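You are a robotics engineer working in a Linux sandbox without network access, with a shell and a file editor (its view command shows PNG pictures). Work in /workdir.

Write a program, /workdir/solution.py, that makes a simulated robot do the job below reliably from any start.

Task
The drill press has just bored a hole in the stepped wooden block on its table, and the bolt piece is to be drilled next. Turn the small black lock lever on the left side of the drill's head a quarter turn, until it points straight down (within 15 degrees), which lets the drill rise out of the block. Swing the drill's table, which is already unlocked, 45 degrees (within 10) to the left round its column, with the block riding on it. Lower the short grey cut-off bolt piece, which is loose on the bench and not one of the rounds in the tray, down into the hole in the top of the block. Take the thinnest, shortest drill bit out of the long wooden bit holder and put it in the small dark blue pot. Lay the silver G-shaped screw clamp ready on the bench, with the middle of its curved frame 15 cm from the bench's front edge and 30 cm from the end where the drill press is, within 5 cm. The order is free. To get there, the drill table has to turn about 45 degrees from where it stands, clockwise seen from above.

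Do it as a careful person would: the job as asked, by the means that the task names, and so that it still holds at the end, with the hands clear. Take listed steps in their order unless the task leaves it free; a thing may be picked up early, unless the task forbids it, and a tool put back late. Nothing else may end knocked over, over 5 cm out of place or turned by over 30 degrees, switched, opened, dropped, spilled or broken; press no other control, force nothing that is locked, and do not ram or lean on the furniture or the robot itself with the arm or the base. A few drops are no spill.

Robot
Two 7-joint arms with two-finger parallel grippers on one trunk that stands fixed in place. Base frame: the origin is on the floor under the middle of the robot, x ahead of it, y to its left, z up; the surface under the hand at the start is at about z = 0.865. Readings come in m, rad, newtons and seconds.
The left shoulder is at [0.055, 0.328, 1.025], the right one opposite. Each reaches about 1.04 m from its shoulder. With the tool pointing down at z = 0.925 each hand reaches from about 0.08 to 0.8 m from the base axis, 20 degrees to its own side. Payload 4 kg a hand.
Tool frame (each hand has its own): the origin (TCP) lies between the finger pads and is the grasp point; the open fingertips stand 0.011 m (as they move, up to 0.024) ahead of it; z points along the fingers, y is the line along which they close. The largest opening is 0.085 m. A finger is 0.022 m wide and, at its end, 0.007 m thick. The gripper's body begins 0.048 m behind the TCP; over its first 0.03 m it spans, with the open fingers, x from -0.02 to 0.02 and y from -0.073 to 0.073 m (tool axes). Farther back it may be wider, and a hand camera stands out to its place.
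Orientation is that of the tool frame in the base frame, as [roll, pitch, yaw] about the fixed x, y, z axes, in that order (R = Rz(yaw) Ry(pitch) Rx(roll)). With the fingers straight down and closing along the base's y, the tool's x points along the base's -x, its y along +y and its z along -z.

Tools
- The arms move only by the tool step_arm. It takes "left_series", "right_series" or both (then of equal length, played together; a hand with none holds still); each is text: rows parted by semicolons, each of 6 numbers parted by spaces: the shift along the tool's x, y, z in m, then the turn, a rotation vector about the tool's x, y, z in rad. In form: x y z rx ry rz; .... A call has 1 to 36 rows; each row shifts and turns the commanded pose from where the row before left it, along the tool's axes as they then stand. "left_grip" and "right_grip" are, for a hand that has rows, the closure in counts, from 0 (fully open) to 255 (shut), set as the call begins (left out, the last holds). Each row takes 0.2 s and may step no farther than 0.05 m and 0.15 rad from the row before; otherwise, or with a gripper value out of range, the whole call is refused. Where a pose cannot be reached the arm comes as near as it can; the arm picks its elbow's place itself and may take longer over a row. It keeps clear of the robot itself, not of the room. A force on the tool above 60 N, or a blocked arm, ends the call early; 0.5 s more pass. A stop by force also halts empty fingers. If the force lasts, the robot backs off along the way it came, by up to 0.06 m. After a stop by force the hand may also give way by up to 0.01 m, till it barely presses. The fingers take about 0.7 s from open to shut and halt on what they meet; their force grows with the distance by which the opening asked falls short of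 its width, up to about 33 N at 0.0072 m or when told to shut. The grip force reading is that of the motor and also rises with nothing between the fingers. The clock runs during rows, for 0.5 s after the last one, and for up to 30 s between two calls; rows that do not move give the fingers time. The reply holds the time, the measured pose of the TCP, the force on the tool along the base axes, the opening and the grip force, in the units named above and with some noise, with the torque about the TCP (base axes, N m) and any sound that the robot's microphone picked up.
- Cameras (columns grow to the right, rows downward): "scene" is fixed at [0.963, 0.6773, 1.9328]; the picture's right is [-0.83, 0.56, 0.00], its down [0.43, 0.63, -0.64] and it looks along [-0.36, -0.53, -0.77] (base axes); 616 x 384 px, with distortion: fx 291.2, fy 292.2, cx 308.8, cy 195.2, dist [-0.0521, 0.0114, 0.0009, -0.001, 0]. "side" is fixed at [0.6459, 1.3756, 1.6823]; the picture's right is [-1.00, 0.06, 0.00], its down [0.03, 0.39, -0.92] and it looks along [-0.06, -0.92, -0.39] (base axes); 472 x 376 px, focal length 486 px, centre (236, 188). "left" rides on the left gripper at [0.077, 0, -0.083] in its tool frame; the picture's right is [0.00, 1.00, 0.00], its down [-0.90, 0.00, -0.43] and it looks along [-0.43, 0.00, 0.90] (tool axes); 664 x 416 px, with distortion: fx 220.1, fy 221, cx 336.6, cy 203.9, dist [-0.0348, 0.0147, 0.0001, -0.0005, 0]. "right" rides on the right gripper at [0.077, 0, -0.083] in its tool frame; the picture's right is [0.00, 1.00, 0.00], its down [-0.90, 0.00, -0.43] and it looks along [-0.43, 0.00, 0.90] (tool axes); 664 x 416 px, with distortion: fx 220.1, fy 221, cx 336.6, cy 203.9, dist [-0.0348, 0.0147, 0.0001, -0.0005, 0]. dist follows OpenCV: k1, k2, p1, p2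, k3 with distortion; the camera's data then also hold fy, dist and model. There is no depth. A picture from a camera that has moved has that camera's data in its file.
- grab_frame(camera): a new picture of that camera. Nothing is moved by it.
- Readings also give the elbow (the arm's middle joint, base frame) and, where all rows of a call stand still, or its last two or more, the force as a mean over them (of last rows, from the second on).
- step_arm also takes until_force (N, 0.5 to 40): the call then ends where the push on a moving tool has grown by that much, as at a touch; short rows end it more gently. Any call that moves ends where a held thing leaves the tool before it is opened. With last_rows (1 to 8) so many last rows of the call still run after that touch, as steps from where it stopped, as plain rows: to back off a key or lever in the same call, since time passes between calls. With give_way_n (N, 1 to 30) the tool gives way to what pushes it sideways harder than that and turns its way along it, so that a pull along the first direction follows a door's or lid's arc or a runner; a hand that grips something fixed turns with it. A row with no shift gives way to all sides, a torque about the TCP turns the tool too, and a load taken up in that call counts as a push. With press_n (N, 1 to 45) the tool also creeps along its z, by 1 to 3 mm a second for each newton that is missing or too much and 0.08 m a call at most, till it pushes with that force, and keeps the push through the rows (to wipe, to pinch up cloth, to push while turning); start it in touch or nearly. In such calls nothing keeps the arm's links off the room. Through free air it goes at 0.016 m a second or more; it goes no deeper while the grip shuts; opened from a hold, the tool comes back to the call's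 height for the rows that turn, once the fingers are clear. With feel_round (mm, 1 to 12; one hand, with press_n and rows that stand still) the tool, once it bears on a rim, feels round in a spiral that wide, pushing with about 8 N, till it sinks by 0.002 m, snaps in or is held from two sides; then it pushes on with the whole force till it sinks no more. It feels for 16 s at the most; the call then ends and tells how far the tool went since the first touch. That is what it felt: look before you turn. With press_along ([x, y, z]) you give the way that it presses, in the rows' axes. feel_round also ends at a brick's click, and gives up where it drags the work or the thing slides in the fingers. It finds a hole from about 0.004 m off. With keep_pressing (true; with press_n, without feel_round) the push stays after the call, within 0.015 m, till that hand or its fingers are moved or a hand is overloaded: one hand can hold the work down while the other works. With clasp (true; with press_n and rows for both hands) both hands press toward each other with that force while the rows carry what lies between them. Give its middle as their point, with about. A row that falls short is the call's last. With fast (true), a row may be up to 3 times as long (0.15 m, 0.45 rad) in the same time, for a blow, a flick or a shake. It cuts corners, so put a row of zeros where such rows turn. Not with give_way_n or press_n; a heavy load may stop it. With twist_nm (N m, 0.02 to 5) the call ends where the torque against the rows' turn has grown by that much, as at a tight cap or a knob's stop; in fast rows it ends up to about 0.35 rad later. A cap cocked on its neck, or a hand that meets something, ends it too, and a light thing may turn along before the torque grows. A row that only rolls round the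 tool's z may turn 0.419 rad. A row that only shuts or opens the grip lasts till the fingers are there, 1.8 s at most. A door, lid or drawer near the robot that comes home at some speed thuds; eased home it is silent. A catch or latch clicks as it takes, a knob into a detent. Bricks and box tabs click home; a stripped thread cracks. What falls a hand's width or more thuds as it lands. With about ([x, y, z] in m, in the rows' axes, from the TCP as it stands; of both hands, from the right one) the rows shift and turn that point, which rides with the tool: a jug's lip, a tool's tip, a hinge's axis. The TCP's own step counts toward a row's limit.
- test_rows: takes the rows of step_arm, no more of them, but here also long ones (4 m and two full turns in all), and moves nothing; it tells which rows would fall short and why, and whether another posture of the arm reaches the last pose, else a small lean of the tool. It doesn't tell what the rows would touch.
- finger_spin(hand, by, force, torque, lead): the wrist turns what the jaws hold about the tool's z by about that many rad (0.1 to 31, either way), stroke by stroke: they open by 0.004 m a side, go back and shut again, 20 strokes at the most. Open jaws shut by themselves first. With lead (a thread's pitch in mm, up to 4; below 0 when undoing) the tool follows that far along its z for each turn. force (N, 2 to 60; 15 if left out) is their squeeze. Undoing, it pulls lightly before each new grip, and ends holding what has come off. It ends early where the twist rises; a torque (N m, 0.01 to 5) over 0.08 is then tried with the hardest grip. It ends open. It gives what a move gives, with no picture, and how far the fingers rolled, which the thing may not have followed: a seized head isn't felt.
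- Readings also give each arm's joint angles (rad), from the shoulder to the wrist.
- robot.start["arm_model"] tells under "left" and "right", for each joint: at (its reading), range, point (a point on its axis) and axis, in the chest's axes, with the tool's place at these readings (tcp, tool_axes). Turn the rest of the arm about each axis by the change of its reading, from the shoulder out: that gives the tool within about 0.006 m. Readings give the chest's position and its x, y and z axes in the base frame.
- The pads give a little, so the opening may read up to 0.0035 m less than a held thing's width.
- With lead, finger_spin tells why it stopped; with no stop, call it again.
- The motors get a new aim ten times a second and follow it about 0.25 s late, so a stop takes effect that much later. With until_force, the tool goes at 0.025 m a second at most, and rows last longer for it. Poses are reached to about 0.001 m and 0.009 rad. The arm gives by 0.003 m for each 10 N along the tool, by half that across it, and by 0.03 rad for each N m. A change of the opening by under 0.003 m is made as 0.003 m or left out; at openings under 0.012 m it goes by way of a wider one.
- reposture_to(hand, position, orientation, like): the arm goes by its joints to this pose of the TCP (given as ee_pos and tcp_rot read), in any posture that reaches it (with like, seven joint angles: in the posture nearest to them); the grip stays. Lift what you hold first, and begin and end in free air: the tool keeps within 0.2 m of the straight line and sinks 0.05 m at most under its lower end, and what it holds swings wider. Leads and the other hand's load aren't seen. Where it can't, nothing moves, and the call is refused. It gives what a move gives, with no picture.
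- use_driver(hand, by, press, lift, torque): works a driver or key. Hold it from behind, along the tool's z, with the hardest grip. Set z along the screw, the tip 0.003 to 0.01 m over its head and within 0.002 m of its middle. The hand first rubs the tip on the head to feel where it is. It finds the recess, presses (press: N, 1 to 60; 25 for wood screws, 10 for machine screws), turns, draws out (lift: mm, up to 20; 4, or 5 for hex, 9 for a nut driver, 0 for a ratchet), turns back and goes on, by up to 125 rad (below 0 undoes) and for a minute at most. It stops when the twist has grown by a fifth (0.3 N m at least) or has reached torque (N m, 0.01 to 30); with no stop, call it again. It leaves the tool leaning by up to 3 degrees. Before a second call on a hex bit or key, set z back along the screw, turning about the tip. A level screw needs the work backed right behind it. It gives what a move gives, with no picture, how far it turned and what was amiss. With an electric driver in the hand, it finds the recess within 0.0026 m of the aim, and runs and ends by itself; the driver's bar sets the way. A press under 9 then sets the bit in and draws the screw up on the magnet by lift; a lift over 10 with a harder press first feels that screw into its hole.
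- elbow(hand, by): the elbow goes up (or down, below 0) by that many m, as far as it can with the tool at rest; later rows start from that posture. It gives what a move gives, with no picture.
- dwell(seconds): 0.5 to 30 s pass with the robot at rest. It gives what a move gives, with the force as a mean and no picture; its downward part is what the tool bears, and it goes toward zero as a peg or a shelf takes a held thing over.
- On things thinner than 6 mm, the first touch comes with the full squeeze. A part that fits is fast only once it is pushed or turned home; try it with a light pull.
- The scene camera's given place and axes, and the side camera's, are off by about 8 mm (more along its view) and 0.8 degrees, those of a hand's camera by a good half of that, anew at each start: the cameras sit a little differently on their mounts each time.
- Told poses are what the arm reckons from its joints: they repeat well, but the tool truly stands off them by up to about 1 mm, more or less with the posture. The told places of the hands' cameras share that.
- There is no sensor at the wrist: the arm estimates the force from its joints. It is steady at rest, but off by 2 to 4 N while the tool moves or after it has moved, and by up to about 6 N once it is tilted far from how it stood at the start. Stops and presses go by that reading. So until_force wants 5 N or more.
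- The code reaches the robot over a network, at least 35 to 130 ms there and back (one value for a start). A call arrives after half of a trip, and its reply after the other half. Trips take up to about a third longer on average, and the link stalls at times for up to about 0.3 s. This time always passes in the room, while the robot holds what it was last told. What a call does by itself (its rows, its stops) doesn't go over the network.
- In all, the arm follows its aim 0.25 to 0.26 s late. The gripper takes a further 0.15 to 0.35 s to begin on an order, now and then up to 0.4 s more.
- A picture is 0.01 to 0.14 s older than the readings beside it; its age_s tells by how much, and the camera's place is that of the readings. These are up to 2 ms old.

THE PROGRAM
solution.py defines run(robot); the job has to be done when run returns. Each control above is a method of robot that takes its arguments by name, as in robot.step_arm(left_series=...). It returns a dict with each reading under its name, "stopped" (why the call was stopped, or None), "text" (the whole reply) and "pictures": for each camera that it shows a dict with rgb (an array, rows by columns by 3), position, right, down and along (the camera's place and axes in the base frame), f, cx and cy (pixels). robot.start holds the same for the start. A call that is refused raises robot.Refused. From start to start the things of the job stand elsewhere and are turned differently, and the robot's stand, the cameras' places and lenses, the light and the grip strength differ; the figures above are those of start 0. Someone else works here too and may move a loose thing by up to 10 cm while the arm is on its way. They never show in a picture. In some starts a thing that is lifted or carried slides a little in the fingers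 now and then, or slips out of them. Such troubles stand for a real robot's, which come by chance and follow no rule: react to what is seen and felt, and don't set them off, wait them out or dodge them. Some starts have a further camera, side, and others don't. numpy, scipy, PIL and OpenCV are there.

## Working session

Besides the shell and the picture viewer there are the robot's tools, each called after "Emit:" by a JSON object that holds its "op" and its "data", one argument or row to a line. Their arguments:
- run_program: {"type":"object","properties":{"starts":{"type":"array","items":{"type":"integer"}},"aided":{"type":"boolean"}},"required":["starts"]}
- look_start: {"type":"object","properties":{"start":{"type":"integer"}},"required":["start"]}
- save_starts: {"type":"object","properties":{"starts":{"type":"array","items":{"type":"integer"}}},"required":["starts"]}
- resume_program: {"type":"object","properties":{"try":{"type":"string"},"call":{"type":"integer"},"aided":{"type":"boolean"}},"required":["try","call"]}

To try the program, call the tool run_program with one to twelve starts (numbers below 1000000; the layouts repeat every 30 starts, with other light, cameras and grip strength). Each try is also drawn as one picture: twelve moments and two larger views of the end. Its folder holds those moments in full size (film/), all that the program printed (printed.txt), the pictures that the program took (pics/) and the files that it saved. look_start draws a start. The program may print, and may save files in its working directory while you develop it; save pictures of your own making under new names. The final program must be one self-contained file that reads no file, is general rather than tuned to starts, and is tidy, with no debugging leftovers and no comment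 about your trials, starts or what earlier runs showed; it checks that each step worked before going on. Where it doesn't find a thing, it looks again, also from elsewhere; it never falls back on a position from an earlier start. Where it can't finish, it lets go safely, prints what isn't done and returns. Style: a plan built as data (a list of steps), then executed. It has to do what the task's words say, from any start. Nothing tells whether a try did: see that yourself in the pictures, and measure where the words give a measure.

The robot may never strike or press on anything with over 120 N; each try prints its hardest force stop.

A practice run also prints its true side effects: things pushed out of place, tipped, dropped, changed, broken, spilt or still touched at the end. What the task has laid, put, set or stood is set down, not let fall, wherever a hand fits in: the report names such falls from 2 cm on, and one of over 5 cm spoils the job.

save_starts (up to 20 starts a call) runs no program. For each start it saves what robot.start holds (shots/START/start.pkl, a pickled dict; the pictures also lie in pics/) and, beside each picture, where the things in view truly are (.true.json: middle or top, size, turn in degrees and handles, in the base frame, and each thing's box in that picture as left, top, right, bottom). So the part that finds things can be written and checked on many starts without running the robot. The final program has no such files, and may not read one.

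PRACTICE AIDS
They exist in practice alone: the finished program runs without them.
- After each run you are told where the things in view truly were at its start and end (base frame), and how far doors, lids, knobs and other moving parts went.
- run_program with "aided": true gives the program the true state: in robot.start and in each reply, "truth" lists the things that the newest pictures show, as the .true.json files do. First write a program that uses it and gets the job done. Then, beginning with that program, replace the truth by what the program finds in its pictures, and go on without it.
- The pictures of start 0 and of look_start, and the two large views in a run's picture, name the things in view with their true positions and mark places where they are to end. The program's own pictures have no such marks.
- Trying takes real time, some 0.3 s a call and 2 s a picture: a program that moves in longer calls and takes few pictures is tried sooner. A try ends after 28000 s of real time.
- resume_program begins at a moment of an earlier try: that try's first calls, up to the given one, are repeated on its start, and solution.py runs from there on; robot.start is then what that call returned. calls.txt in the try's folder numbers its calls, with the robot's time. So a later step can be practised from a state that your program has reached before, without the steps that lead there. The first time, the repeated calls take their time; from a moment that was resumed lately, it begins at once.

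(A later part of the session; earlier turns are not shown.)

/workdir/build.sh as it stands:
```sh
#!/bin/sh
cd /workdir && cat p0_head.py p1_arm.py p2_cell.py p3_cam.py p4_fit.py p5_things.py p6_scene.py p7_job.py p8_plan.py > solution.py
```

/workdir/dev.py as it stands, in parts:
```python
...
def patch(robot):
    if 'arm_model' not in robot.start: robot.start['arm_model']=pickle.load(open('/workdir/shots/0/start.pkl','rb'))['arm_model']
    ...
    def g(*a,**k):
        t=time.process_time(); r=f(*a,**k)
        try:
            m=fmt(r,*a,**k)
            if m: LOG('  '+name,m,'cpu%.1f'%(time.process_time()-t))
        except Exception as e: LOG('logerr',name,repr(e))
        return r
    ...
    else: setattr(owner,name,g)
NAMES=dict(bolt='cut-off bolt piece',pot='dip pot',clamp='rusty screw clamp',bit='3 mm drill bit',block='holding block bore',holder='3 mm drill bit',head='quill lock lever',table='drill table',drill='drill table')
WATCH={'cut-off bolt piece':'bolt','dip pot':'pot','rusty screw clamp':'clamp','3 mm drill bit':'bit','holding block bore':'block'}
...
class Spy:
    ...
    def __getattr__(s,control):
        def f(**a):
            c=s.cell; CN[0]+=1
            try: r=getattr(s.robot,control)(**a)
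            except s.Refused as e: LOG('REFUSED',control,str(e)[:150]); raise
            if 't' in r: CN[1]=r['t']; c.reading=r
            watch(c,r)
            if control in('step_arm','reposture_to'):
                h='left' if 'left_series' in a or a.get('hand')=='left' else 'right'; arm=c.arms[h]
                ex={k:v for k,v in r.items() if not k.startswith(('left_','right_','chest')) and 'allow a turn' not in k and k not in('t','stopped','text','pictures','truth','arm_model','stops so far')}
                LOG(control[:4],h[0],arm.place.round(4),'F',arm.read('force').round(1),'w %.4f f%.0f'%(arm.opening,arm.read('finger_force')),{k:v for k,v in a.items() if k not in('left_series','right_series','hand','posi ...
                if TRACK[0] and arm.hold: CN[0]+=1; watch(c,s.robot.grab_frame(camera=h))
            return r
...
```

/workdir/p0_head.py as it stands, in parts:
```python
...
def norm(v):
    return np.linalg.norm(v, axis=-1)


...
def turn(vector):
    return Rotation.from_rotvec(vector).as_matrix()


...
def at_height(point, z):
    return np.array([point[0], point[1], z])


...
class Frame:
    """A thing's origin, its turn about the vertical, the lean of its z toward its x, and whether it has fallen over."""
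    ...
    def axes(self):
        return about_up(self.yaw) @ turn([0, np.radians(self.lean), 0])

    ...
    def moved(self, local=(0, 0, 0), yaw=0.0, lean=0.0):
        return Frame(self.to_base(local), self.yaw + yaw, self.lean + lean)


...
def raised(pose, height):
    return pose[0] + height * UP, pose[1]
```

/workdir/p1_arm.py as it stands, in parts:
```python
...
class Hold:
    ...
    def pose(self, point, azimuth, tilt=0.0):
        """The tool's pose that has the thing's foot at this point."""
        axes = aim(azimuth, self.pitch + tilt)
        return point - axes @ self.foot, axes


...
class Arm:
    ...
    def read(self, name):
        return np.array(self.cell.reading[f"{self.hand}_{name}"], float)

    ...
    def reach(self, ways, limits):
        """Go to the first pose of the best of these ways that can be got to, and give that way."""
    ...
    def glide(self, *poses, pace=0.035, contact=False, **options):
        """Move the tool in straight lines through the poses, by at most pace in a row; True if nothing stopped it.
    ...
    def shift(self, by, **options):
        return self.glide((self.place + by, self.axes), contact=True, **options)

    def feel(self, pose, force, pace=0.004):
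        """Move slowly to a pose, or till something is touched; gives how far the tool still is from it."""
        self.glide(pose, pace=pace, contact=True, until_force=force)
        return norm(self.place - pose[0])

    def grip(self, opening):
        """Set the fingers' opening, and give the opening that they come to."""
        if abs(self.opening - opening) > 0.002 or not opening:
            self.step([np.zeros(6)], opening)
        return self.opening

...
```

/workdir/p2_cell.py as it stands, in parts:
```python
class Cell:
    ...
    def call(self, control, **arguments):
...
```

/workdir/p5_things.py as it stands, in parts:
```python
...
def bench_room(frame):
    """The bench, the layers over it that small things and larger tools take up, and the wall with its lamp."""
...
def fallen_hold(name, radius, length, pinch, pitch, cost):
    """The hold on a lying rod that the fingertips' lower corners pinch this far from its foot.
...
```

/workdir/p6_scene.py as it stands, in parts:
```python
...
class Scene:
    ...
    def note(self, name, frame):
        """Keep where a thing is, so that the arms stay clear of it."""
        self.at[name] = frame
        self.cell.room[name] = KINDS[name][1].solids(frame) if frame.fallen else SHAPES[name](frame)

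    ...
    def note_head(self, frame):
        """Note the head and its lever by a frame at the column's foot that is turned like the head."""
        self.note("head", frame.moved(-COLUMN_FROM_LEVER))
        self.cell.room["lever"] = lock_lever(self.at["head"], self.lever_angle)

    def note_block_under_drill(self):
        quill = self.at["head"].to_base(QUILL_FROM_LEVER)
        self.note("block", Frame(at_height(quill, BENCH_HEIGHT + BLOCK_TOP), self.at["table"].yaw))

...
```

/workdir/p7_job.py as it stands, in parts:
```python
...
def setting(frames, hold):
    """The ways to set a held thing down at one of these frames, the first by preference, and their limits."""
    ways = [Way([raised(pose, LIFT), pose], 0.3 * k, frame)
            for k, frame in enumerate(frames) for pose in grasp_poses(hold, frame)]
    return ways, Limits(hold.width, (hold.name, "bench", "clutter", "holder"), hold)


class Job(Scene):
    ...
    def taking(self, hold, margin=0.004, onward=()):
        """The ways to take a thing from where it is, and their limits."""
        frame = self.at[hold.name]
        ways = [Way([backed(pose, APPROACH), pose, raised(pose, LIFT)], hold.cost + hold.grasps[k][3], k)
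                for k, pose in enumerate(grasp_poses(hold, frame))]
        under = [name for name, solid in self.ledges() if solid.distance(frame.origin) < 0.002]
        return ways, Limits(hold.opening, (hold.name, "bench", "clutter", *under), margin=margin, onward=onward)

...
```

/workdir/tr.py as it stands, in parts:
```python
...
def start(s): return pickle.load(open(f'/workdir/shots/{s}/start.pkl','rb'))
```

```bash
cd /workdir && cat driver.py; sed -n 112,124p runs/050_start14/log.txt | cut -c1-160; cat > exp7.py <<'E'
import dev
from dev import *
def truth_scene(job,shift):
    B=job.at['bench']=Frame(np.array([0.2,-0.38,0.865])+shift); job.cell.room.update(bench_room(B)); d=B.moved((0.581,0.08,0))
    job.note('drill',d); job.note('table',d); job.note_head(d); job.note_block_under_drill(); job.note('holder',B.moved((0.71,0.816,0)))
    return B
def bit_truth(job,arm):
    for cam in (arm.hand,'scene'):
        r=job.cell.call('grab_frame',camera=cam)
        t=next((t for t in r['truth'] if t['name']=='3 mm drill bit'),None)
        if t: return t
def run(robot):
    patch(robot); job=Job(robot); B=truth_scene(job,np.array([0,-0.05,0])); arm=job.cell.arms['left']; job.cell.parked.add(arm.other)
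    job.note('pot',Frame(np.array([0.814,0.14,0.865])))
    arm.grip(0.03)
    last=np.array([0.827,0.245,0.866]),-20
    out=[]
    for pitch,pinch,force in [(60,0.031,6),(75,0.032,6),(46,0.03,6),(112,0.054,6),(112,0.05,6),(60,0.031,10),(112,0.05,10),(46,0.03,10)]:
        t=bit_truth(job,arm)
        if t: last=np.array(t['centre']),t['yaw']
        f=Frame(at_height(last[0],0.865),last[1]+90,fallen=True); job.note('bit',f)
        hold=fallen_hold('bit',BIT_RADIUS,BIT_LENGTH,pinch,pitch,0)
        try:
            arm.grip(hold.opening); way=arm.reach(*job.taking(hold)); pose=way.poses[1]
            arm.feel(pose,9); z0=arm.place[2]-pose[0][2]
            arm.feel(raised(pose,-0.008),force,0.001); z1=arm.place[2]-pose[0][2]; f1=arm.read('force')[2]
            w=arm.grip(0); z2=arm.place[2]-pose[0][2]; f2=arm.read('force')[2]
            arm.shift(LIFT*UP,pace=0.006); w2=arm.opening; t=bit_truth(job,arm)
            arm.glide((arm.place+[-0.06,0,0.05],arm.axes@turn([0,0.0,0.4])),contact=True); arm.glide(way.poses[2],contact=True); w3=arm.opening; t3=bit_truth(job,arm)
            print(pitch,pinch,force,'skew cost %.1f'%way.cost,'z %.1f %.1f %.1f F %.1f %.1f'%(z0*1e3,z1*1e3,z2*1e3,f1,f2),'w',w,w2,w3,t and (t['centre'],t['tilt']),t3 and (t3['centre'],t3['tilt']))
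            arm.feel(raised(pose,0.0005),6); arm.grip(0.017); arm.shift(LIFT*UP)
        except Trouble as e: print(pitch,pinch,force,e)
E
cat > solution.py <<'E'
import sys; sys.path.insert(0,'/workdir')
def run(robot):
    import exp7; exp7.run(robot)
E
grep -n "" runs/050_start14/calls.txt | sed -n 74,79p
```

```text
import sys,os; sys.path.insert(0,'/workdir')
import dev
def run(robot):
    dev.TRACK[0]=False
    dev.run(robot)
[73 150s] step l [0.8298 0.2878 1.0334] F [-0.5 -0.9 -0.5] w 0.0029 f19   
[73 150s]   reach l 24 ways az -15 p 42 cost 0.0 q [-0.3  0.7 -0.5  1.3  0.2  0.4  0.1] cpu0.1
[74 152s]   HELD bit [-118.   41.  119.] vs foot [-12. -40. -98.] tilt 90 yaw -18.0 w 0.0300 T 
[74 152s] step l [0.8297 0.2874 1.0339] F [-0.5 -1.2 -1. ] w 0.0300 f0 {'left_grip': 165}  {'heard': 'thud'}
[75 155s]   HELD bit [-119.   41.  119.] vs foot [-13. -40. -99.] tilt 90 yaw -20.0 w 0.0000 T 
[75 155s] step l [0.8297 0.2874 1.0339] F [-0.5 -1.2 -1.1] w 0.0000 f18 {'left_grip': 255}  
[75 155s] TROUBLE the bit slipped out of the fingers
[75 155s]   note bit [0.8398 0.2846 0.865 ] -0.0 FALLEN err [12.8 39.6] true [0.827 0.245 0.866] yaw -20.0 tilt 90 cpu0.0
[76 156s] step l [0.8297 0.2874 1.0339] F [-0.7 -1.3 -0.9] w 0.0167 f0 {'left_grip': 204}  
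[77 157s] step l [0.8289 0.2876 1.0793] F [-0.4 -1.7 -0.5] w 0.0167 f0   
[77 157s] ===== put the bit in the pot
[78 160s] step l [0.7777 0.2127 0.9911] F [-0.2 -2.   2. ] w 0.0167 f0   
[79 161s] step l [0.7777 0.2113 0.9915] F [-0.9 -1.9  1.4] w 0.0167 f0   
74:74 152.0 s step_arm
75:75 154.6 s step_arm
76:76 155.8 s step_arm
77:77 156.9 s step_arm
78:78 160.1 s step_arm
79:79 160.9 s step_arm
```

Emit:
{"op": "resume_program", "data": {
  "try": "050_start14",
  "call": 77,
  "aided": true
}}

```text
start 14: the program ran to its end; ended at 354 s after 122 calls; force stops 0; side effects: none; picture: runs/051_start14/film.png
truly, at the start (base frame, m): quill lock lever middle [0.61, -0.303, 1.272], turned to 90.0 degrees (shut 0.0, open 90.0); drill table middle [0.676, -0.347, 0.978], turned to 0.0 degrees (shut 0.0, open 60.0); cut-off bolt piece middle [0.348, -0.095, 0.878], turned -74.0 degrees; holding block bore top [0.652, -0.361, 1.009], turned -90.0 degrees; 3 mm drill bit middle [0.91, 0.386, 0.903], turned 30.0 degrees; dip pot middle [0.814, 0.14, 0.89], turned 25.0 degrees; rusty screw clamp middle [0.544, 0.097, 0.877], turned -86.0 degrees; workbench top [0.65, 0.49, 0.865], turned -90.0 degrees; start button middle [0.589, -0.347, 1.289], slid to -0.0 (shut 0.0, open 0.004); chuck sleeve middle [0.652, -0.361, 1.155], turned to 0.0 degrees (shut -290.0, open 700.0); 9.5 mm drill bit middle [0.652, -0.361, 1.089], turned -90.0 degrees; chuck collar middle [0.652, -0.361, 1.179], turned to -0.0 degrees (shut 0.0, open 360.0); speed dial middle [0.582, -0.367, 1.319], turned to -0.0 degrees (shut 0.0, open 220.0); vice screw middle [0.57, 0.319, 0.908], turned to -0.0 degrees (shut -4200.0, open 3540.0); split holding block middle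 [0.652, -0.355, 1.01], turned -90.0 degrees; quill middle [0.652, -0.361, 1.256], slid to -0.0 (shut -0.036, open 0.014)
truly, at the end (base frame, m): quill lock lever middle [0.61, -0.303, 1.272], turned to 90.0 degrees (shut 0.0, open 90.0); drill table middle [0.676, -0.347, 0.978], turned to 0.0 degrees (shut 0.0, open 60.0); holding block bore top [0.652, -0.361, 1.009], turned -90.0 degrees; 3 mm drill bit middle [0.847, 0.298, 0.866], turned 47.0 degrees; dip pot middle [0.814, 0.14, 0.89], turned 25.0 degrees; rusty screw clamp middle [0.544, 0.097, 0.877], turned -86.0 degrees; workbench top [0.65, 0.49, 0.865], turned -90.0 degrees; centre punch middle [0.76, 0.2, 0.869], turned 0.0 degrees; 8 mm drill bit middle [0.91, 0.216, 0.931], turned -130.0 degrees; 7 mm drill bit middle [0.91, 0.25, 0.927], turned -170.0 degrees; thread tap middle [0.675, 0.205, 0.874], turned -10.0 degrees; drill bit stand middle [0.91, 0.25, 0.882], turned -90.0 degrees; aluminium flat bar middle [0.72, 0.31, 0.87], turned -70.0 degrees; 6 mm drill bit middle [0.91, 0.284, 0.919], turned 150.0 degrees; 10 mm drill bit middle [0.91, 0.148, 0.939], turned -50.0 degrees; 5 mm drill bit middle [0.91, 0.318, 0.916], turned 110.0 degrees
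truly, parts that move: quill lock lever turns from 0 (shut) to 90 (open) degrees: 90 at the start, 90 to 90 on the way, 90 at the end; drill table turns from 0 (shut) to 60 (open) degrees: 0 at the start, 0 to 0 on the way, 0 at the end; start button slides from 0 (shut) to 4 (open) mm: -0 at the start, -0 to -0 on the way, -0 at the end; chuck sleeve turns from -290 (shut) to 700 (open) degrees: 0 at the start, 0 to 0 on the way, 0 at the end; chuck collar turns from 0 (shut) to 360 (open) degrees: -0 at the start, -0 to -0 on the way, -0 at the end; speed dial turns from 0 (shut) to 220 (open) degrees: -0 at the start, -0 to -0 on the way, -0 at the end; vice screw turns from -4200 (shut) to 3540 (open) degrees: -0 at the start, -0 to -0 on the way, -0 at the end; quill slides from -36 (shut) to 14 (open) mm: -0 at the start, -0 to -0 on the way, -0 at the end
60 0.031 6 skew cost 1.3 z 0.0 -0.9 -0.8 F 3.3 2.9 w 0.0029 0.0029 0.0029 ([0.827, 0.245, 0.912], 91) ([0.829, 0.245, 0.914], 91)
75 0.032 6 skew cost 2.7 z -0.5 -0.6 2.2 F 1.7 2.7 w 0.0 0.0 0.0 ([0.827, 0.245, 0.866], 90) ([0.827, 0.245, 0.866], 90)
46 0.03 6 skew cost 1.3 z -0.2 -0.8 -0.6 F 1.6 0.7 w 0.0029 0.0029 0.0029 ([0.827, 0.245, 0.912], 90) ([0.826, 0.246, 0.913], 90)
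112 0.054 6 skew cost 2.7 z -0.2 -0.7 2.0 F 1.3 2.9 w 0.0 0.0 0.0 ([0.826, 0.248, 0.866], 90) ([0.826, 0.248, 0.866], 90)
112 0.05 6 skew cost 0.0 z -0.5 -0.6 -0.4 F 0.8 0.2 w 0.0029 0.0 0.0 ([0.797, 0.238, 0.867], 90) ([0.797, 0.239, 0.866], 90)
60 0.031 10 skew cost 2.7 z -0.5 -0.6 -0.4 F 8.0 8.1 w 0.0029 0.0029 0.0 ([0.796, 0.236, 0.904], 90) ([0.806, 0.225, 0.866], 90)
112 0.05 10 skew cost 2.7 z -0.3 -0.6 1.6 F 8.0 9.2 w 0.0 0.0 0.0 ([0.802, 0.218, 0.866], 90) ([0.802, 0.218, 0.866], 90)
46 0.03 10 skew cost 0.0 z -0.2 -0.5 -0.4 F 0.2 1.0 w 0.0 0.0 0.0 ([0.847, 0.298, 0.866], 90) ([0.847, 0.298, 0.866], 90)
```

```bash
cd /workdir && for s in 1 3 15 0; do echo == $s; grep -E "DROPP|TROUBLE|MOVED bit|HELD|best_hold|grip': 255|FALLEN" runs/050_start$s/log.txt | awk '/DROPP/{p=1} p' | sed -E 's/ cpu.*//; s/\{.*//; s/  +/ /g' | cut -c1-130 | uniq -f2 | awk '!/note bit/ || !seen[$1]++' | grep -v "note bit" | head -$([ $s = 1 ] && echo 60 || echo 16); done
```

```text
== 1
[70 144s] DROPPING bit holder [0.9404 0.3362 0.955 ]
[71 145s] HELD bit [-23. 1. 35.] vs foot [ 0. -1. 30.] tilt 179 yaw 40.0 w 0.0027 T 
[72 146s] HELD bit [-22. 1. 34.] vs foot [ 0. -1. 30.] tilt 179 yaw 40.0 w 0.0027 T 
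[73 147s] HELD bit [-79. 5. 63.] vs foot [-17. -0. -30.] tilt 146 yaw 45.0 w 0.0299 T 
[74 150s] HELD bit [-152. 14. 69.] vs foot [-62. 2. -90.] tilt 90 yaw 87.0 w 0.0000 T 
[74 150s] step l [0.9307 0.3382 1.0256] F [-1.8 -1.3 1.7] w 0.0000 f17 
[74 150s] TROUBLE the bit slipped out of the fingers
[102 195s] best_hold bit ('left', 22, 6)
[111 215s] MOVED bit [0.879 0.337 0.866] -> [ 0.905 -0.005 0.866] tilt 90 yaw 20.0
[111 215s] step l [0.8534 0.3403 0.892 ] F [ 1.6 -0.1 2.4] w 0.0000 f16 
[113 218s] TROUBLE the bit did not come between the fingers
[188 363s] best_hold bit None
[188 363s] best_hold bit ('left', 136, 1)
[199 388s] step l [0.8997 0.0019 0.8909] F [-2.1 -1.2 3.7] w 0.0027 f17 
[200 390s] HELD bit [-12. -0. 23.] vs foot [-19. 23. -0.] tilt 90 yaw 45.0 w 0.0027 T 
[201 393s] HELD bit [-38. -15. 75.] vs foot [ 3. 19. -56.] tilt 90 yaw -159.0 w 0.0000 T 
[201 393s] TROUBLE the bit slipped out of the fingers
[222 424s] best_hold bit None
[222 424s] best_hold bit ('left', 136, 1)
[230 447s] MOVED bit [0.898 0.002 0.866] -> [ 0.831 -0.026 0.866] tilt 90 yaw -167.0
[233 450s] TROUBLE the bit did not come between the fingers
[262 494s] best_hold bit None
[262 494s] best_hold bit ('left', 150, 0.5)
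[273 522s] step l [ 0.8298 -0.0224 0.8941] F [-1.6 -0.4 4.7] w 0.0000 f11 
[275 525s] TROUBLE the bit did not come between the fingers
[296 560s] best_hold bit None
[296 560s] best_hold bit ('left', 150, 0.5)
[307 584s] step l [ 0.8283 -0.0253 0.8917] F [-0.9 -0.5 2.2] w 0.0027 f18 
[308 586s] HELD bit [-11. 0. 23.] vs foot [-23. 18. -0.] tilt 90 yaw 51.0 w 0.0027 T 
[309 589s] HELD bit [ -5. -9. 107.] vs foot [ 20. -5. -70.] tilt 90 yaw 48.0 w 0.0000 T 
[309 589s] TROUBLE the bit slipped out of the fingers
[331 622s] best_hold bit ('left', 22, 6)
[343 652s] step l [ 0.7866 -0.0008 0.8914] F [-0.8 -0.7 4.8] w 0.0027 f16 
[344 654s] HELD bit [16. -1. 67.] vs foot [-33. 29. -43.] tilt 90 yaw 48.0 w 0.0000 T 
[344 654s] TROUBLE the bit slipped out of the fingers
[377 708s] best_hold bit ('left', 22, 6)
[388 734s] step l [0.778 0.0053 0.8919] F [-1.3 -0.3 2.8] w 0.0027 f17 
[389 736s] HELD bit [11. -2. 64.] vs foot [-31. 25. -38.] tilt 90 yaw 48.0 w 0.0000 T 
[389 736s] TROUBLE the bit slipped out of the fingers
[419 780s] best_hold bit ('left', 22, 6)
[433 813s] step l [0.7689 0.0102 0.8918] F [0.2 0.3 5.6] w 0.0027 f18 
[434 815s] HELD bit [14. -1. 57.] vs foot [-35. 32. -33.] tilt 110 yaw -79.0 w 0.0000 T 
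[434 815s] TROUBLE the bit slipped out of the fingers
[435 816s] MOVED bit [0.775 0.004 0.877] -> [0.774 0.005 0.866] tilt 90 yaw -132.0
[464 862s] best_hold bit ('left', 22, 6)
[475 888s] step l [0.758 0.0186 0.8944] F [-1.7 0.2 4.7] w 0.0000 f17 
[476 890s] MOVED bit [0.773 0.005 0.866] -> [0.77 0.001 0.866] tilt 90 yaw 49.0
[477 891s] TROUBLE the bit did not come between the fingers
[496 922s] best_hold bit ('left', 22, 6)
[510 957s] MOVED bit [0.77 0.001 0.866] -> [ 0.745 -0.015 0.867] tilt 90 yaw 30.0
[510 957s] step l [0.7528 0.0152 0.8916] F [-1.8 1.6 6. ] w 0.0000 f17 
[512 960s] TROUBLE the bit did not come between the fingers
== 3
[69 141s] DROPPING bit holder [0.8303 0.0868 0.965 ]
[70 144s] HELD bit [-21. 0. 34.] vs foot [-0. 0. 31.] tilt 179 yaw 30.0 w 0.0027 T 
[71 146s] HELD bit [-21. -0. 35.] vs foot [ 0. -0. 30.] tilt 179 yaw 6.0 w 0.0027 T 
[72 147s] HELD bit [-21. 0. 35.] vs foot [-0. -1. 30.] tilt 179 yaw 6.0 w 0.0027 T 
[73 148s] HELD bit [-142. -26. 93.] vs foot [ 4. 44. -99.] tilt 90 yaw -5.0 w 0.0300 T 
[74 150s] HELD bit [-142. -26. 93.] vs foot [ 4. 44. -99.] tilt 90 yaw -5.0 w 0.0000 T 
[74 150s] step l [0.8245 0.0967 1.0339] F [ 1.9 -1.5 1.2] w 0.0000 f32 
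[74 150s] TROUBLE the bit slipped out of the fingers
[102 195s] best_hold bit None
[102 195s] best_hold bit ('left', 150, 0.5)
[111 211s] step l [0.831 0.1315 0.8938] F [ 1. -0.8 5.5] w 0.0000 f30 
[113 214s] TROUBLE the bit did not come between the fingers
[130 236s] best_hold bit None
[130 236s] best_hold bit ('left', 150, 0.5)
[136 248s] MOVED bit [0.831 0.132 0.866] -> [0.865 0.175 0.866] tilt 90 yaw -151.0
[139 251s] TROUBLE the bit did not come between the fingers
== 15
[69 143s] DROPPING bit holder [0.9138 0.4349 0.91 ]
[70 144s] HELD bit [-22. -1. 34.] vs foot [-1. 2. 30.] tilt 179 yaw 36.0 w 0.0028 T 
[71 145s] HELD bit [-22. -2. 34.] vs foot [-0. 3. 30.] tilt 180 yaw 37.0 w 0.0028 T 
[72 147s] HELD bit [-112. 28. 43.] vs foot [-62. 2. -43.] tilt 90 yaw 92.0 w 0.0300 T 
[73 149s] HELD bit [-112. 28. 43.] vs foot [-62. 2. -43.] tilt 90 yaw 92.0 w 0.0000 T 
[73 149s] step l [0.9032 0.4407 0.9781] F [0.3 2.7 2.5] w 0.0000 f21 
[73 149s] TROUBLE the bit slipped out of the fingers
[100 191s] best_hold bit ('left', 22, 6)
[109 213s] MOVED bit [0.851 0.437 0.866] -> [0.857 0.474 0.866] tilt 90 yaw -97.0
[109 213s] step l [0.8262 0.4347 0.8932] F [ 0.6 -2.4 4. ] w 0.0000 f20 
[111 216s] TROUBLE the bit did not come between the fingers
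[209 401s] TROUBLE the bit is not to be seen
== 0
[69 137s] DROPPING bit holder [0.9076 0.4334 0.915 ]
[70 138s] HELD bit [-22. -0. 33.] vs foot [-0. 1. 30.] tilt 179 yaw 35.0 w 0.0028 T 
[71 139s] HELD bit [-22. -0. 33.] vs foot [-0. 0. 30.] tilt 179 yaw 35.0 w 0.0028 T 
[72 141s] HELD bit [-33. 0. 44.] vs foot [-0. -0. 15.] tilt 180 yaw 35.0 w 0.0301 T 
[73 143s] HELD bit [-41. -31. 129.] vs foot [ 66. -3. -48.] tilt 90 yaw -150.0 w 0.0000 T 
[73 143s] step l [0.8981 0.439 0.9826] F [-1.8 -0.8 -0.4] w 0.0000 f26 
[73 143s] TROUBLE the bit slipped out of the fingers
[100 180s] best_hold bit None
[100 180s] TROUBLE neither arm finds a clear way to the bit
[116 206s] best_hold bit None
[116 206s] TROUBLE neither arm finds a clear way to the bit
[132 226s] best_hold bit None
[132 226s] TROUBLE neither arm finds a clear way to the bit
[148 245s] best_hold bit None
[148 245s] TROUBLE neither arm finds a clear way to the bit
[164 267s] best_hold bit None
```

```bash
cd /workdir && cat > exp7.py <<'E'
import dev
from dev import *
def truth_scene(job,shift):
    B=job.at['bench']=Frame(np.array([0.2,-0.38,0.865])+shift); job.cell.room.update(bench_room(B)); d=B.moved((0.581,0.08,0))
    job.note('drill',d); job.note('table',d); job.note_head(d); job.note_block_under_drill(); job.note('holder',B.moved((0.71,0.816,0)))
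    return B
def bit_truth(job,arm):
    r=job.cell.call('grab_frame',camera=arm.hand)
    return next((t for t in r['truth'] if t['name']=='3 mm drill bit'),None)
def frame_of(t): return Frame(at_height(t['centre'],0.865),t['yaw']+90,fallen=True)
def run(robot,trials,start,home):
    patch(robot); job=Job(robot); B=truth_scene(job,np.array([0,-0.05,0])); arm=job.cell.arms['left']; job.cell.parked.add(arm.other)
    job.note('pot',Frame(np.array([0.814,0.14,0.865]))); job.note('clamp',Frame(np.array([0.544,0.097,0.865])))
    f=Frame(at_height(start,0.865),start[2],fallen=True); rnd=np.random.default_rng(1)
    for pitch,pinch,skew,twice in trials:
        hold=fallen_hold('bit',BIT_RADIUS,BIT_LENGTH,pinch,pitch,0); hold.grasps=[g for g in hold.grasps if abs(g[3]-skew/15)<0.01]
        try:
            for _ in range(3):
                job.note('bit',f); arm.grip(hold.opening); way=arm.reach(*job.taking(hold)); t=bit_truth(job,arm)
                if not t or norm(frame_of(t).origin-f.origin)<0.0015 and abs((frame_of(t).yaw-f.yaw+90)%180-90)<3: break
                f=frame_of(t)
            err=np.r_[rnd.normal(size=2)*0.001,0]; pose=way.poses[1][0]+err,way.poses[1][1]
            arm.feel(pose,9); arm.feel(raised(pose,-0.006),6,0.001); z1=arm.place[2]-pose[0][2]
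            w=arm.grip(0); z2=arm.place[2]-pose[0][2]
            if twice: arm.grip(0.012); arm.feel(raised(pose,-0.006),6,0.001); w=arm.grip(0)
            arm.shift(LIFT*UP,pace=0.006); w2=arm.opening; w3=0
            if w2>0.002:
                del job.cell.room['bit']; arm.hold=hold; p=(arm.place,arm.axes)
                goal=Frame(at_height(home,0.865),home[2]+rnd.uniform(-15,15),fallen=True)
                try:
                    h2=replace(hold,grasps=fallen_hold('bit',BIT_RADIUS,BIT_LENGTH,pinch,pitch,0).grasps[::5])
                    way=arm.reach(*setting([goal],h2)); job.cell.call('dwell',seconds=10); w3=arm.opening; t=bit_truth(job,arm)
                    off=t and (((np.array(t['centre'])-arm.place)@arm.axes-(hold.foot+BIT_LENGTH/2*UP@aim(0,hold.pitch)))*1000).round(0)
                    arm.feel(raised(way.poses[1],0.0005),6); arm.hold=None; arm.grip(0.017); arm.shift(LIFT*UP); f=goal
                except Trouble as e: off=str(e); arm.hold=None
            else: off=''
            print(pitch,pinch,'skew',skew,'twice',twice,'z %.1f %.1f'%(z1*1e3,z2*1e3),'w',w,w2,w3,off)
            t=bit_truth(job,arm)
            if t: f=frame_of(t)
        except Trouble as e: print(pitch,pinch,skew,e)
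E
cat > solution.py <<'E'
import sys; sys.path.insert(0,'/workdir')
def run(robot):
    import exp7
    T=[(60,.031,20,0),(46,.03,0,0)]+[(90,.064,0,0),(90,.064,20,0),(90,.064,40,0),(97,.057,0,0),(112,.052,0,0),(120,.054,0,0),(120,.054,20,0),(60,.031,0,0),(60,.031,20,0),(46,.03,20,0),(75,.032,0,0),(112,.052,20,1),(120,.054,20,1),(90,.064,0,0)]
    exp7.run(robot,T,(0.827,0.245,70),(0.45,0.27,10))
E
```

```text
(no output)
```

Emit:
{"op": "resume_program", "data": {
  "try": "050_start14",
  "call": 77,
  "aided": true
}}

```text
start 14: the program ran to its end; ended at 431 s after 174 calls; force stops 0; side effects: vice screw was changed; picture: runs/052_start14/film.png
truly, at the start (base frame, m): quill lock lever middle [0.61, -0.303, 1.272], turned to 90.0 degrees (shut 0.0, open 90.0); drill table middle [0.676, -0.347, 0.978], turned to 0.0 degrees (shut 0.0, open 60.0); cut-off bolt piece middle [0.348, -0.095, 0.878], turned -74.0 degrees; holding block bore top [0.652, -0.361, 1.009], turned -90.0 degrees; 3 mm drill bit middle [0.91, 0.386, 0.903], turned 30.0 degrees; dip pot middle [0.814, 0.14, 0.89], turned 25.0 degrees; rusty screw clamp middle [0.544, 0.097, 0.877], turned -86.0 degrees; workbench top [0.65, 0.49, 0.865], turned -90.0 degrees; start button middle [0.589, -0.347, 1.289], slid to -0.0 (shut 0.0, open 0.004); chuck sleeve middle [0.652, -0.361, 1.155], turned to 0.0 degrees (shut -290.0, open 700.0); 9.5 mm drill bit middle [0.652, -0.361, 1.089], turned -90.0 degrees; chuck collar middle [0.652, -0.361, 1.179], turned to -0.0 degrees (shut 0.0, open 360.0); speed dial middle [0.582, -0.367, 1.319], turned to -0.0 degrees (shut 0.0, open 220.0); vice screw middle [0.57, 0.319, 0.908], turned to -0.0 degrees (shut -4200.0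, open 3540.0); split holding block middle [0.652, -0.355, 1.01], turned -90.0 degrees; quill middle [0.652, -0.361, 1.256], slid to -0.0 (shut -0.036, open 0.014)
truly, at the end (base frame, m): quill lock lever middle [0.61, -0.303, 1.272], turned to 90.0 degrees (shut 0.0, open 90.0); drill table middle [0.676, -0.347, 0.978], turned to 0.0 degrees (shut 0.0, open 60.0); holding block bore top [0.652, -0.361, 1.009], turned -90.0 degrees; 3 mm drill bit middle [0.434, 0.275, 0.866], turned 121.0 degrees; dip pot middle [0.814, 0.14, 0.89], turned 25.0 degrees; rusty screw clamp middle [0.544, 0.097, 0.877], turned -86.0 degrees; workbench top [0.65, 0.49, 0.865], turned -90.0 degrees; vice screw middle [0.558, 0.315, 0.908], turned to -150.6 degrees (shut -4200.0, open 3540.0); drill vice middle [0.564, 0.394, 0.893], turned -94.0 degrees; vice jaw middle [0.565, 0.405, 0.897], slid to -0.0013 (shut -0.035, open 0.03); clamp pad middle [0.508, 0.083, 0.877], slid to 0.0 (shut -0.034, open 0.058); middle bench drawer middle [0.401, 0.42, 0.743], slid to 0.0 (shut 0.0, open 0.34); thread tap middle [0.68, 0.209, 0.874], turned -5.0 degrees; clamp screw middle [0.515, -0.011, 0.878], turned to 0.0 degrees (shut -6120.0, open 10440.0); aluminium flat bar middle [0.72, 0.31, 0.87], turned -70.0 degrees; centre punch middle [0.76, 0.2, 0.869], turned 0.0 degrees
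truly, parts that move: quill lock lever turns from 0 (shut) to 90 (open) degrees: 90 at the start, 90 to 90 on the way, 90 at the end; drill table turns from 0 (shut) to 60 (open) degrees: 0 at the start, 0 to 0 on the way, 0 at the end; start button slides from 0 (shut) to 4 (open) mm: -0 at the start, -0 to -0 on the way, -0 at the end; chuck sleeve turns from -290 (shut) to 700 (open) degrees: 0 at the start, 0 to 0 on the way, 0 at the end; chuck collar turns from 0 (shut) to 360 (open) degrees: -0 at the start, -0 to -0 on the way, -0 at the end; speed dial turns from 0 (shut) to 220 (open) degrees: -0 at the start, -0 to -0 on the way, -0 at the end; vice screw turns from -4200 (shut) to 3540 (open) degrees: -0 at the start, -150.6 to 9.5 on the way, -150.6 at the end; quill slides from -36 (shut) to 14 (open) mm: -0 at the start, -0 to -0 on the way, -0 at the end
60 0.031 skew 20 twice 0 z -0.9 -0.7 w 0.0029 0.0029 0 the bit slipped out of the fingers
46 0.03 skew 0 twice 0 z -0.7 -0.7 w 0.0029 0.0029 0 the bit slipped out of the fingers
90 0.064 skew 0 twice 0 z -0.5 2.2 w 0.0 0.0 0 
90 0.064 skew 20 twice 0 z -0.4 1.9 w 0.0 0.0 0 
90 0.064 skew 40 twice 0 z 2.4 2.5 w 0.0 0.0 0 
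97 0.057 skew 0 twice 0 z -0.5 1.9 w 0.0 0.0 0 
112 0.052 skew 0 twice 0 z 11.6 11.9 w 0.0177 0.008 0 the bit slipped out of the fingers
120 0.054 skew 0 twice 0 z -0.5 -0.3 w 0.0029 0.0 0 
120 0.054 skew 20 twice 0 z -0.6 -0.3 w 0.0029 0.0 0 
60 0.031 skew 0 twice 0 z 0.1 0.4 w 0.0029 0.0 0 
60 0.031 skew 20 twice 0 z 0.0 0.2 w 0.0029 0.0029 0 the bit slipped out of the fingers
46 0.03 skew 20 twice 0 z 0.1 0.3 w 0.0029 0.0029 0.0029 [0. 0. 1.]
75 0.032 skew 0 twice 0 z -0.3 2.0 w 0.0 0.0 0 
112 0.052 skew 20 twice 1 z -0.5 -0.3 w 0.0029 0.0 0 
120 0.054 skew 20 twice 1 z -0.3 -0.1 w 0.0029 0.0 0 
90 0.064 skew 0 twice 0 z -0.2 0.2 w 0.0029 0.0029 0 the bit slipped out of the fingers
```

```bash
cd /workdir && ./build.sh && cmp solution.py old/final_048.py && echo same && wc -l p*.py solution.py && ls
```

```text
same
   201 p0_head.py
   435 p1_arm.py
    74 p2_cell.py
   222 p3_cam.py
   182 p4_fit.py
   199 p5_things.py
   326 p6_scene.py
   354 p7_job.py
    54 p8_plan.py
  2047 solution.py
  4094 total
__pycache__
build.sh
chk.py
dev.py
driver.py
drops.json
dv.py
e1.py
ed.py
exp1.py
exp2.py
exp3.py
exp4.py
exp5.py
exp6.py
exp7.py
fake.py
holes.pkl
kin.py
mont.py
old
p0_head.py
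p1_arm.py
p2_cell.py
p3_cam.py
p4_fit.py
p5_things.py
p6_scene.py
p7_job.py
p8_plan.py
picks.pkl
pics
pots.pkl
rep.py
runs
rv.py
sh.py
shots
solution.py
start0
t1.py
t10.py
t11.py
t12.py
t13.py
t14.py
t15.py
t16.py
t17.py
t18.py
t19.py
t2.py
t20.py
t21.py
t22.py
t23.py
t24.py
t25.py
t26.py
t27.py
t28.py
t28b.py
t29.py
t3.py
t30.py
t31.py
t32.py
t33.py
t34.py
t35.py
t36.py
t37.py
t38.py
t39.py
t4.py
t40.py
t41.py
t42.py
t43.py
t44.py
t45.py
t46.py
t47.py
t48.py
t49.py
t5.py
t50.py
t6.py
t7.py
t8.py
t9.py
tables.pkl
tr.py
v
v.png
vf.py
zoom.py
```

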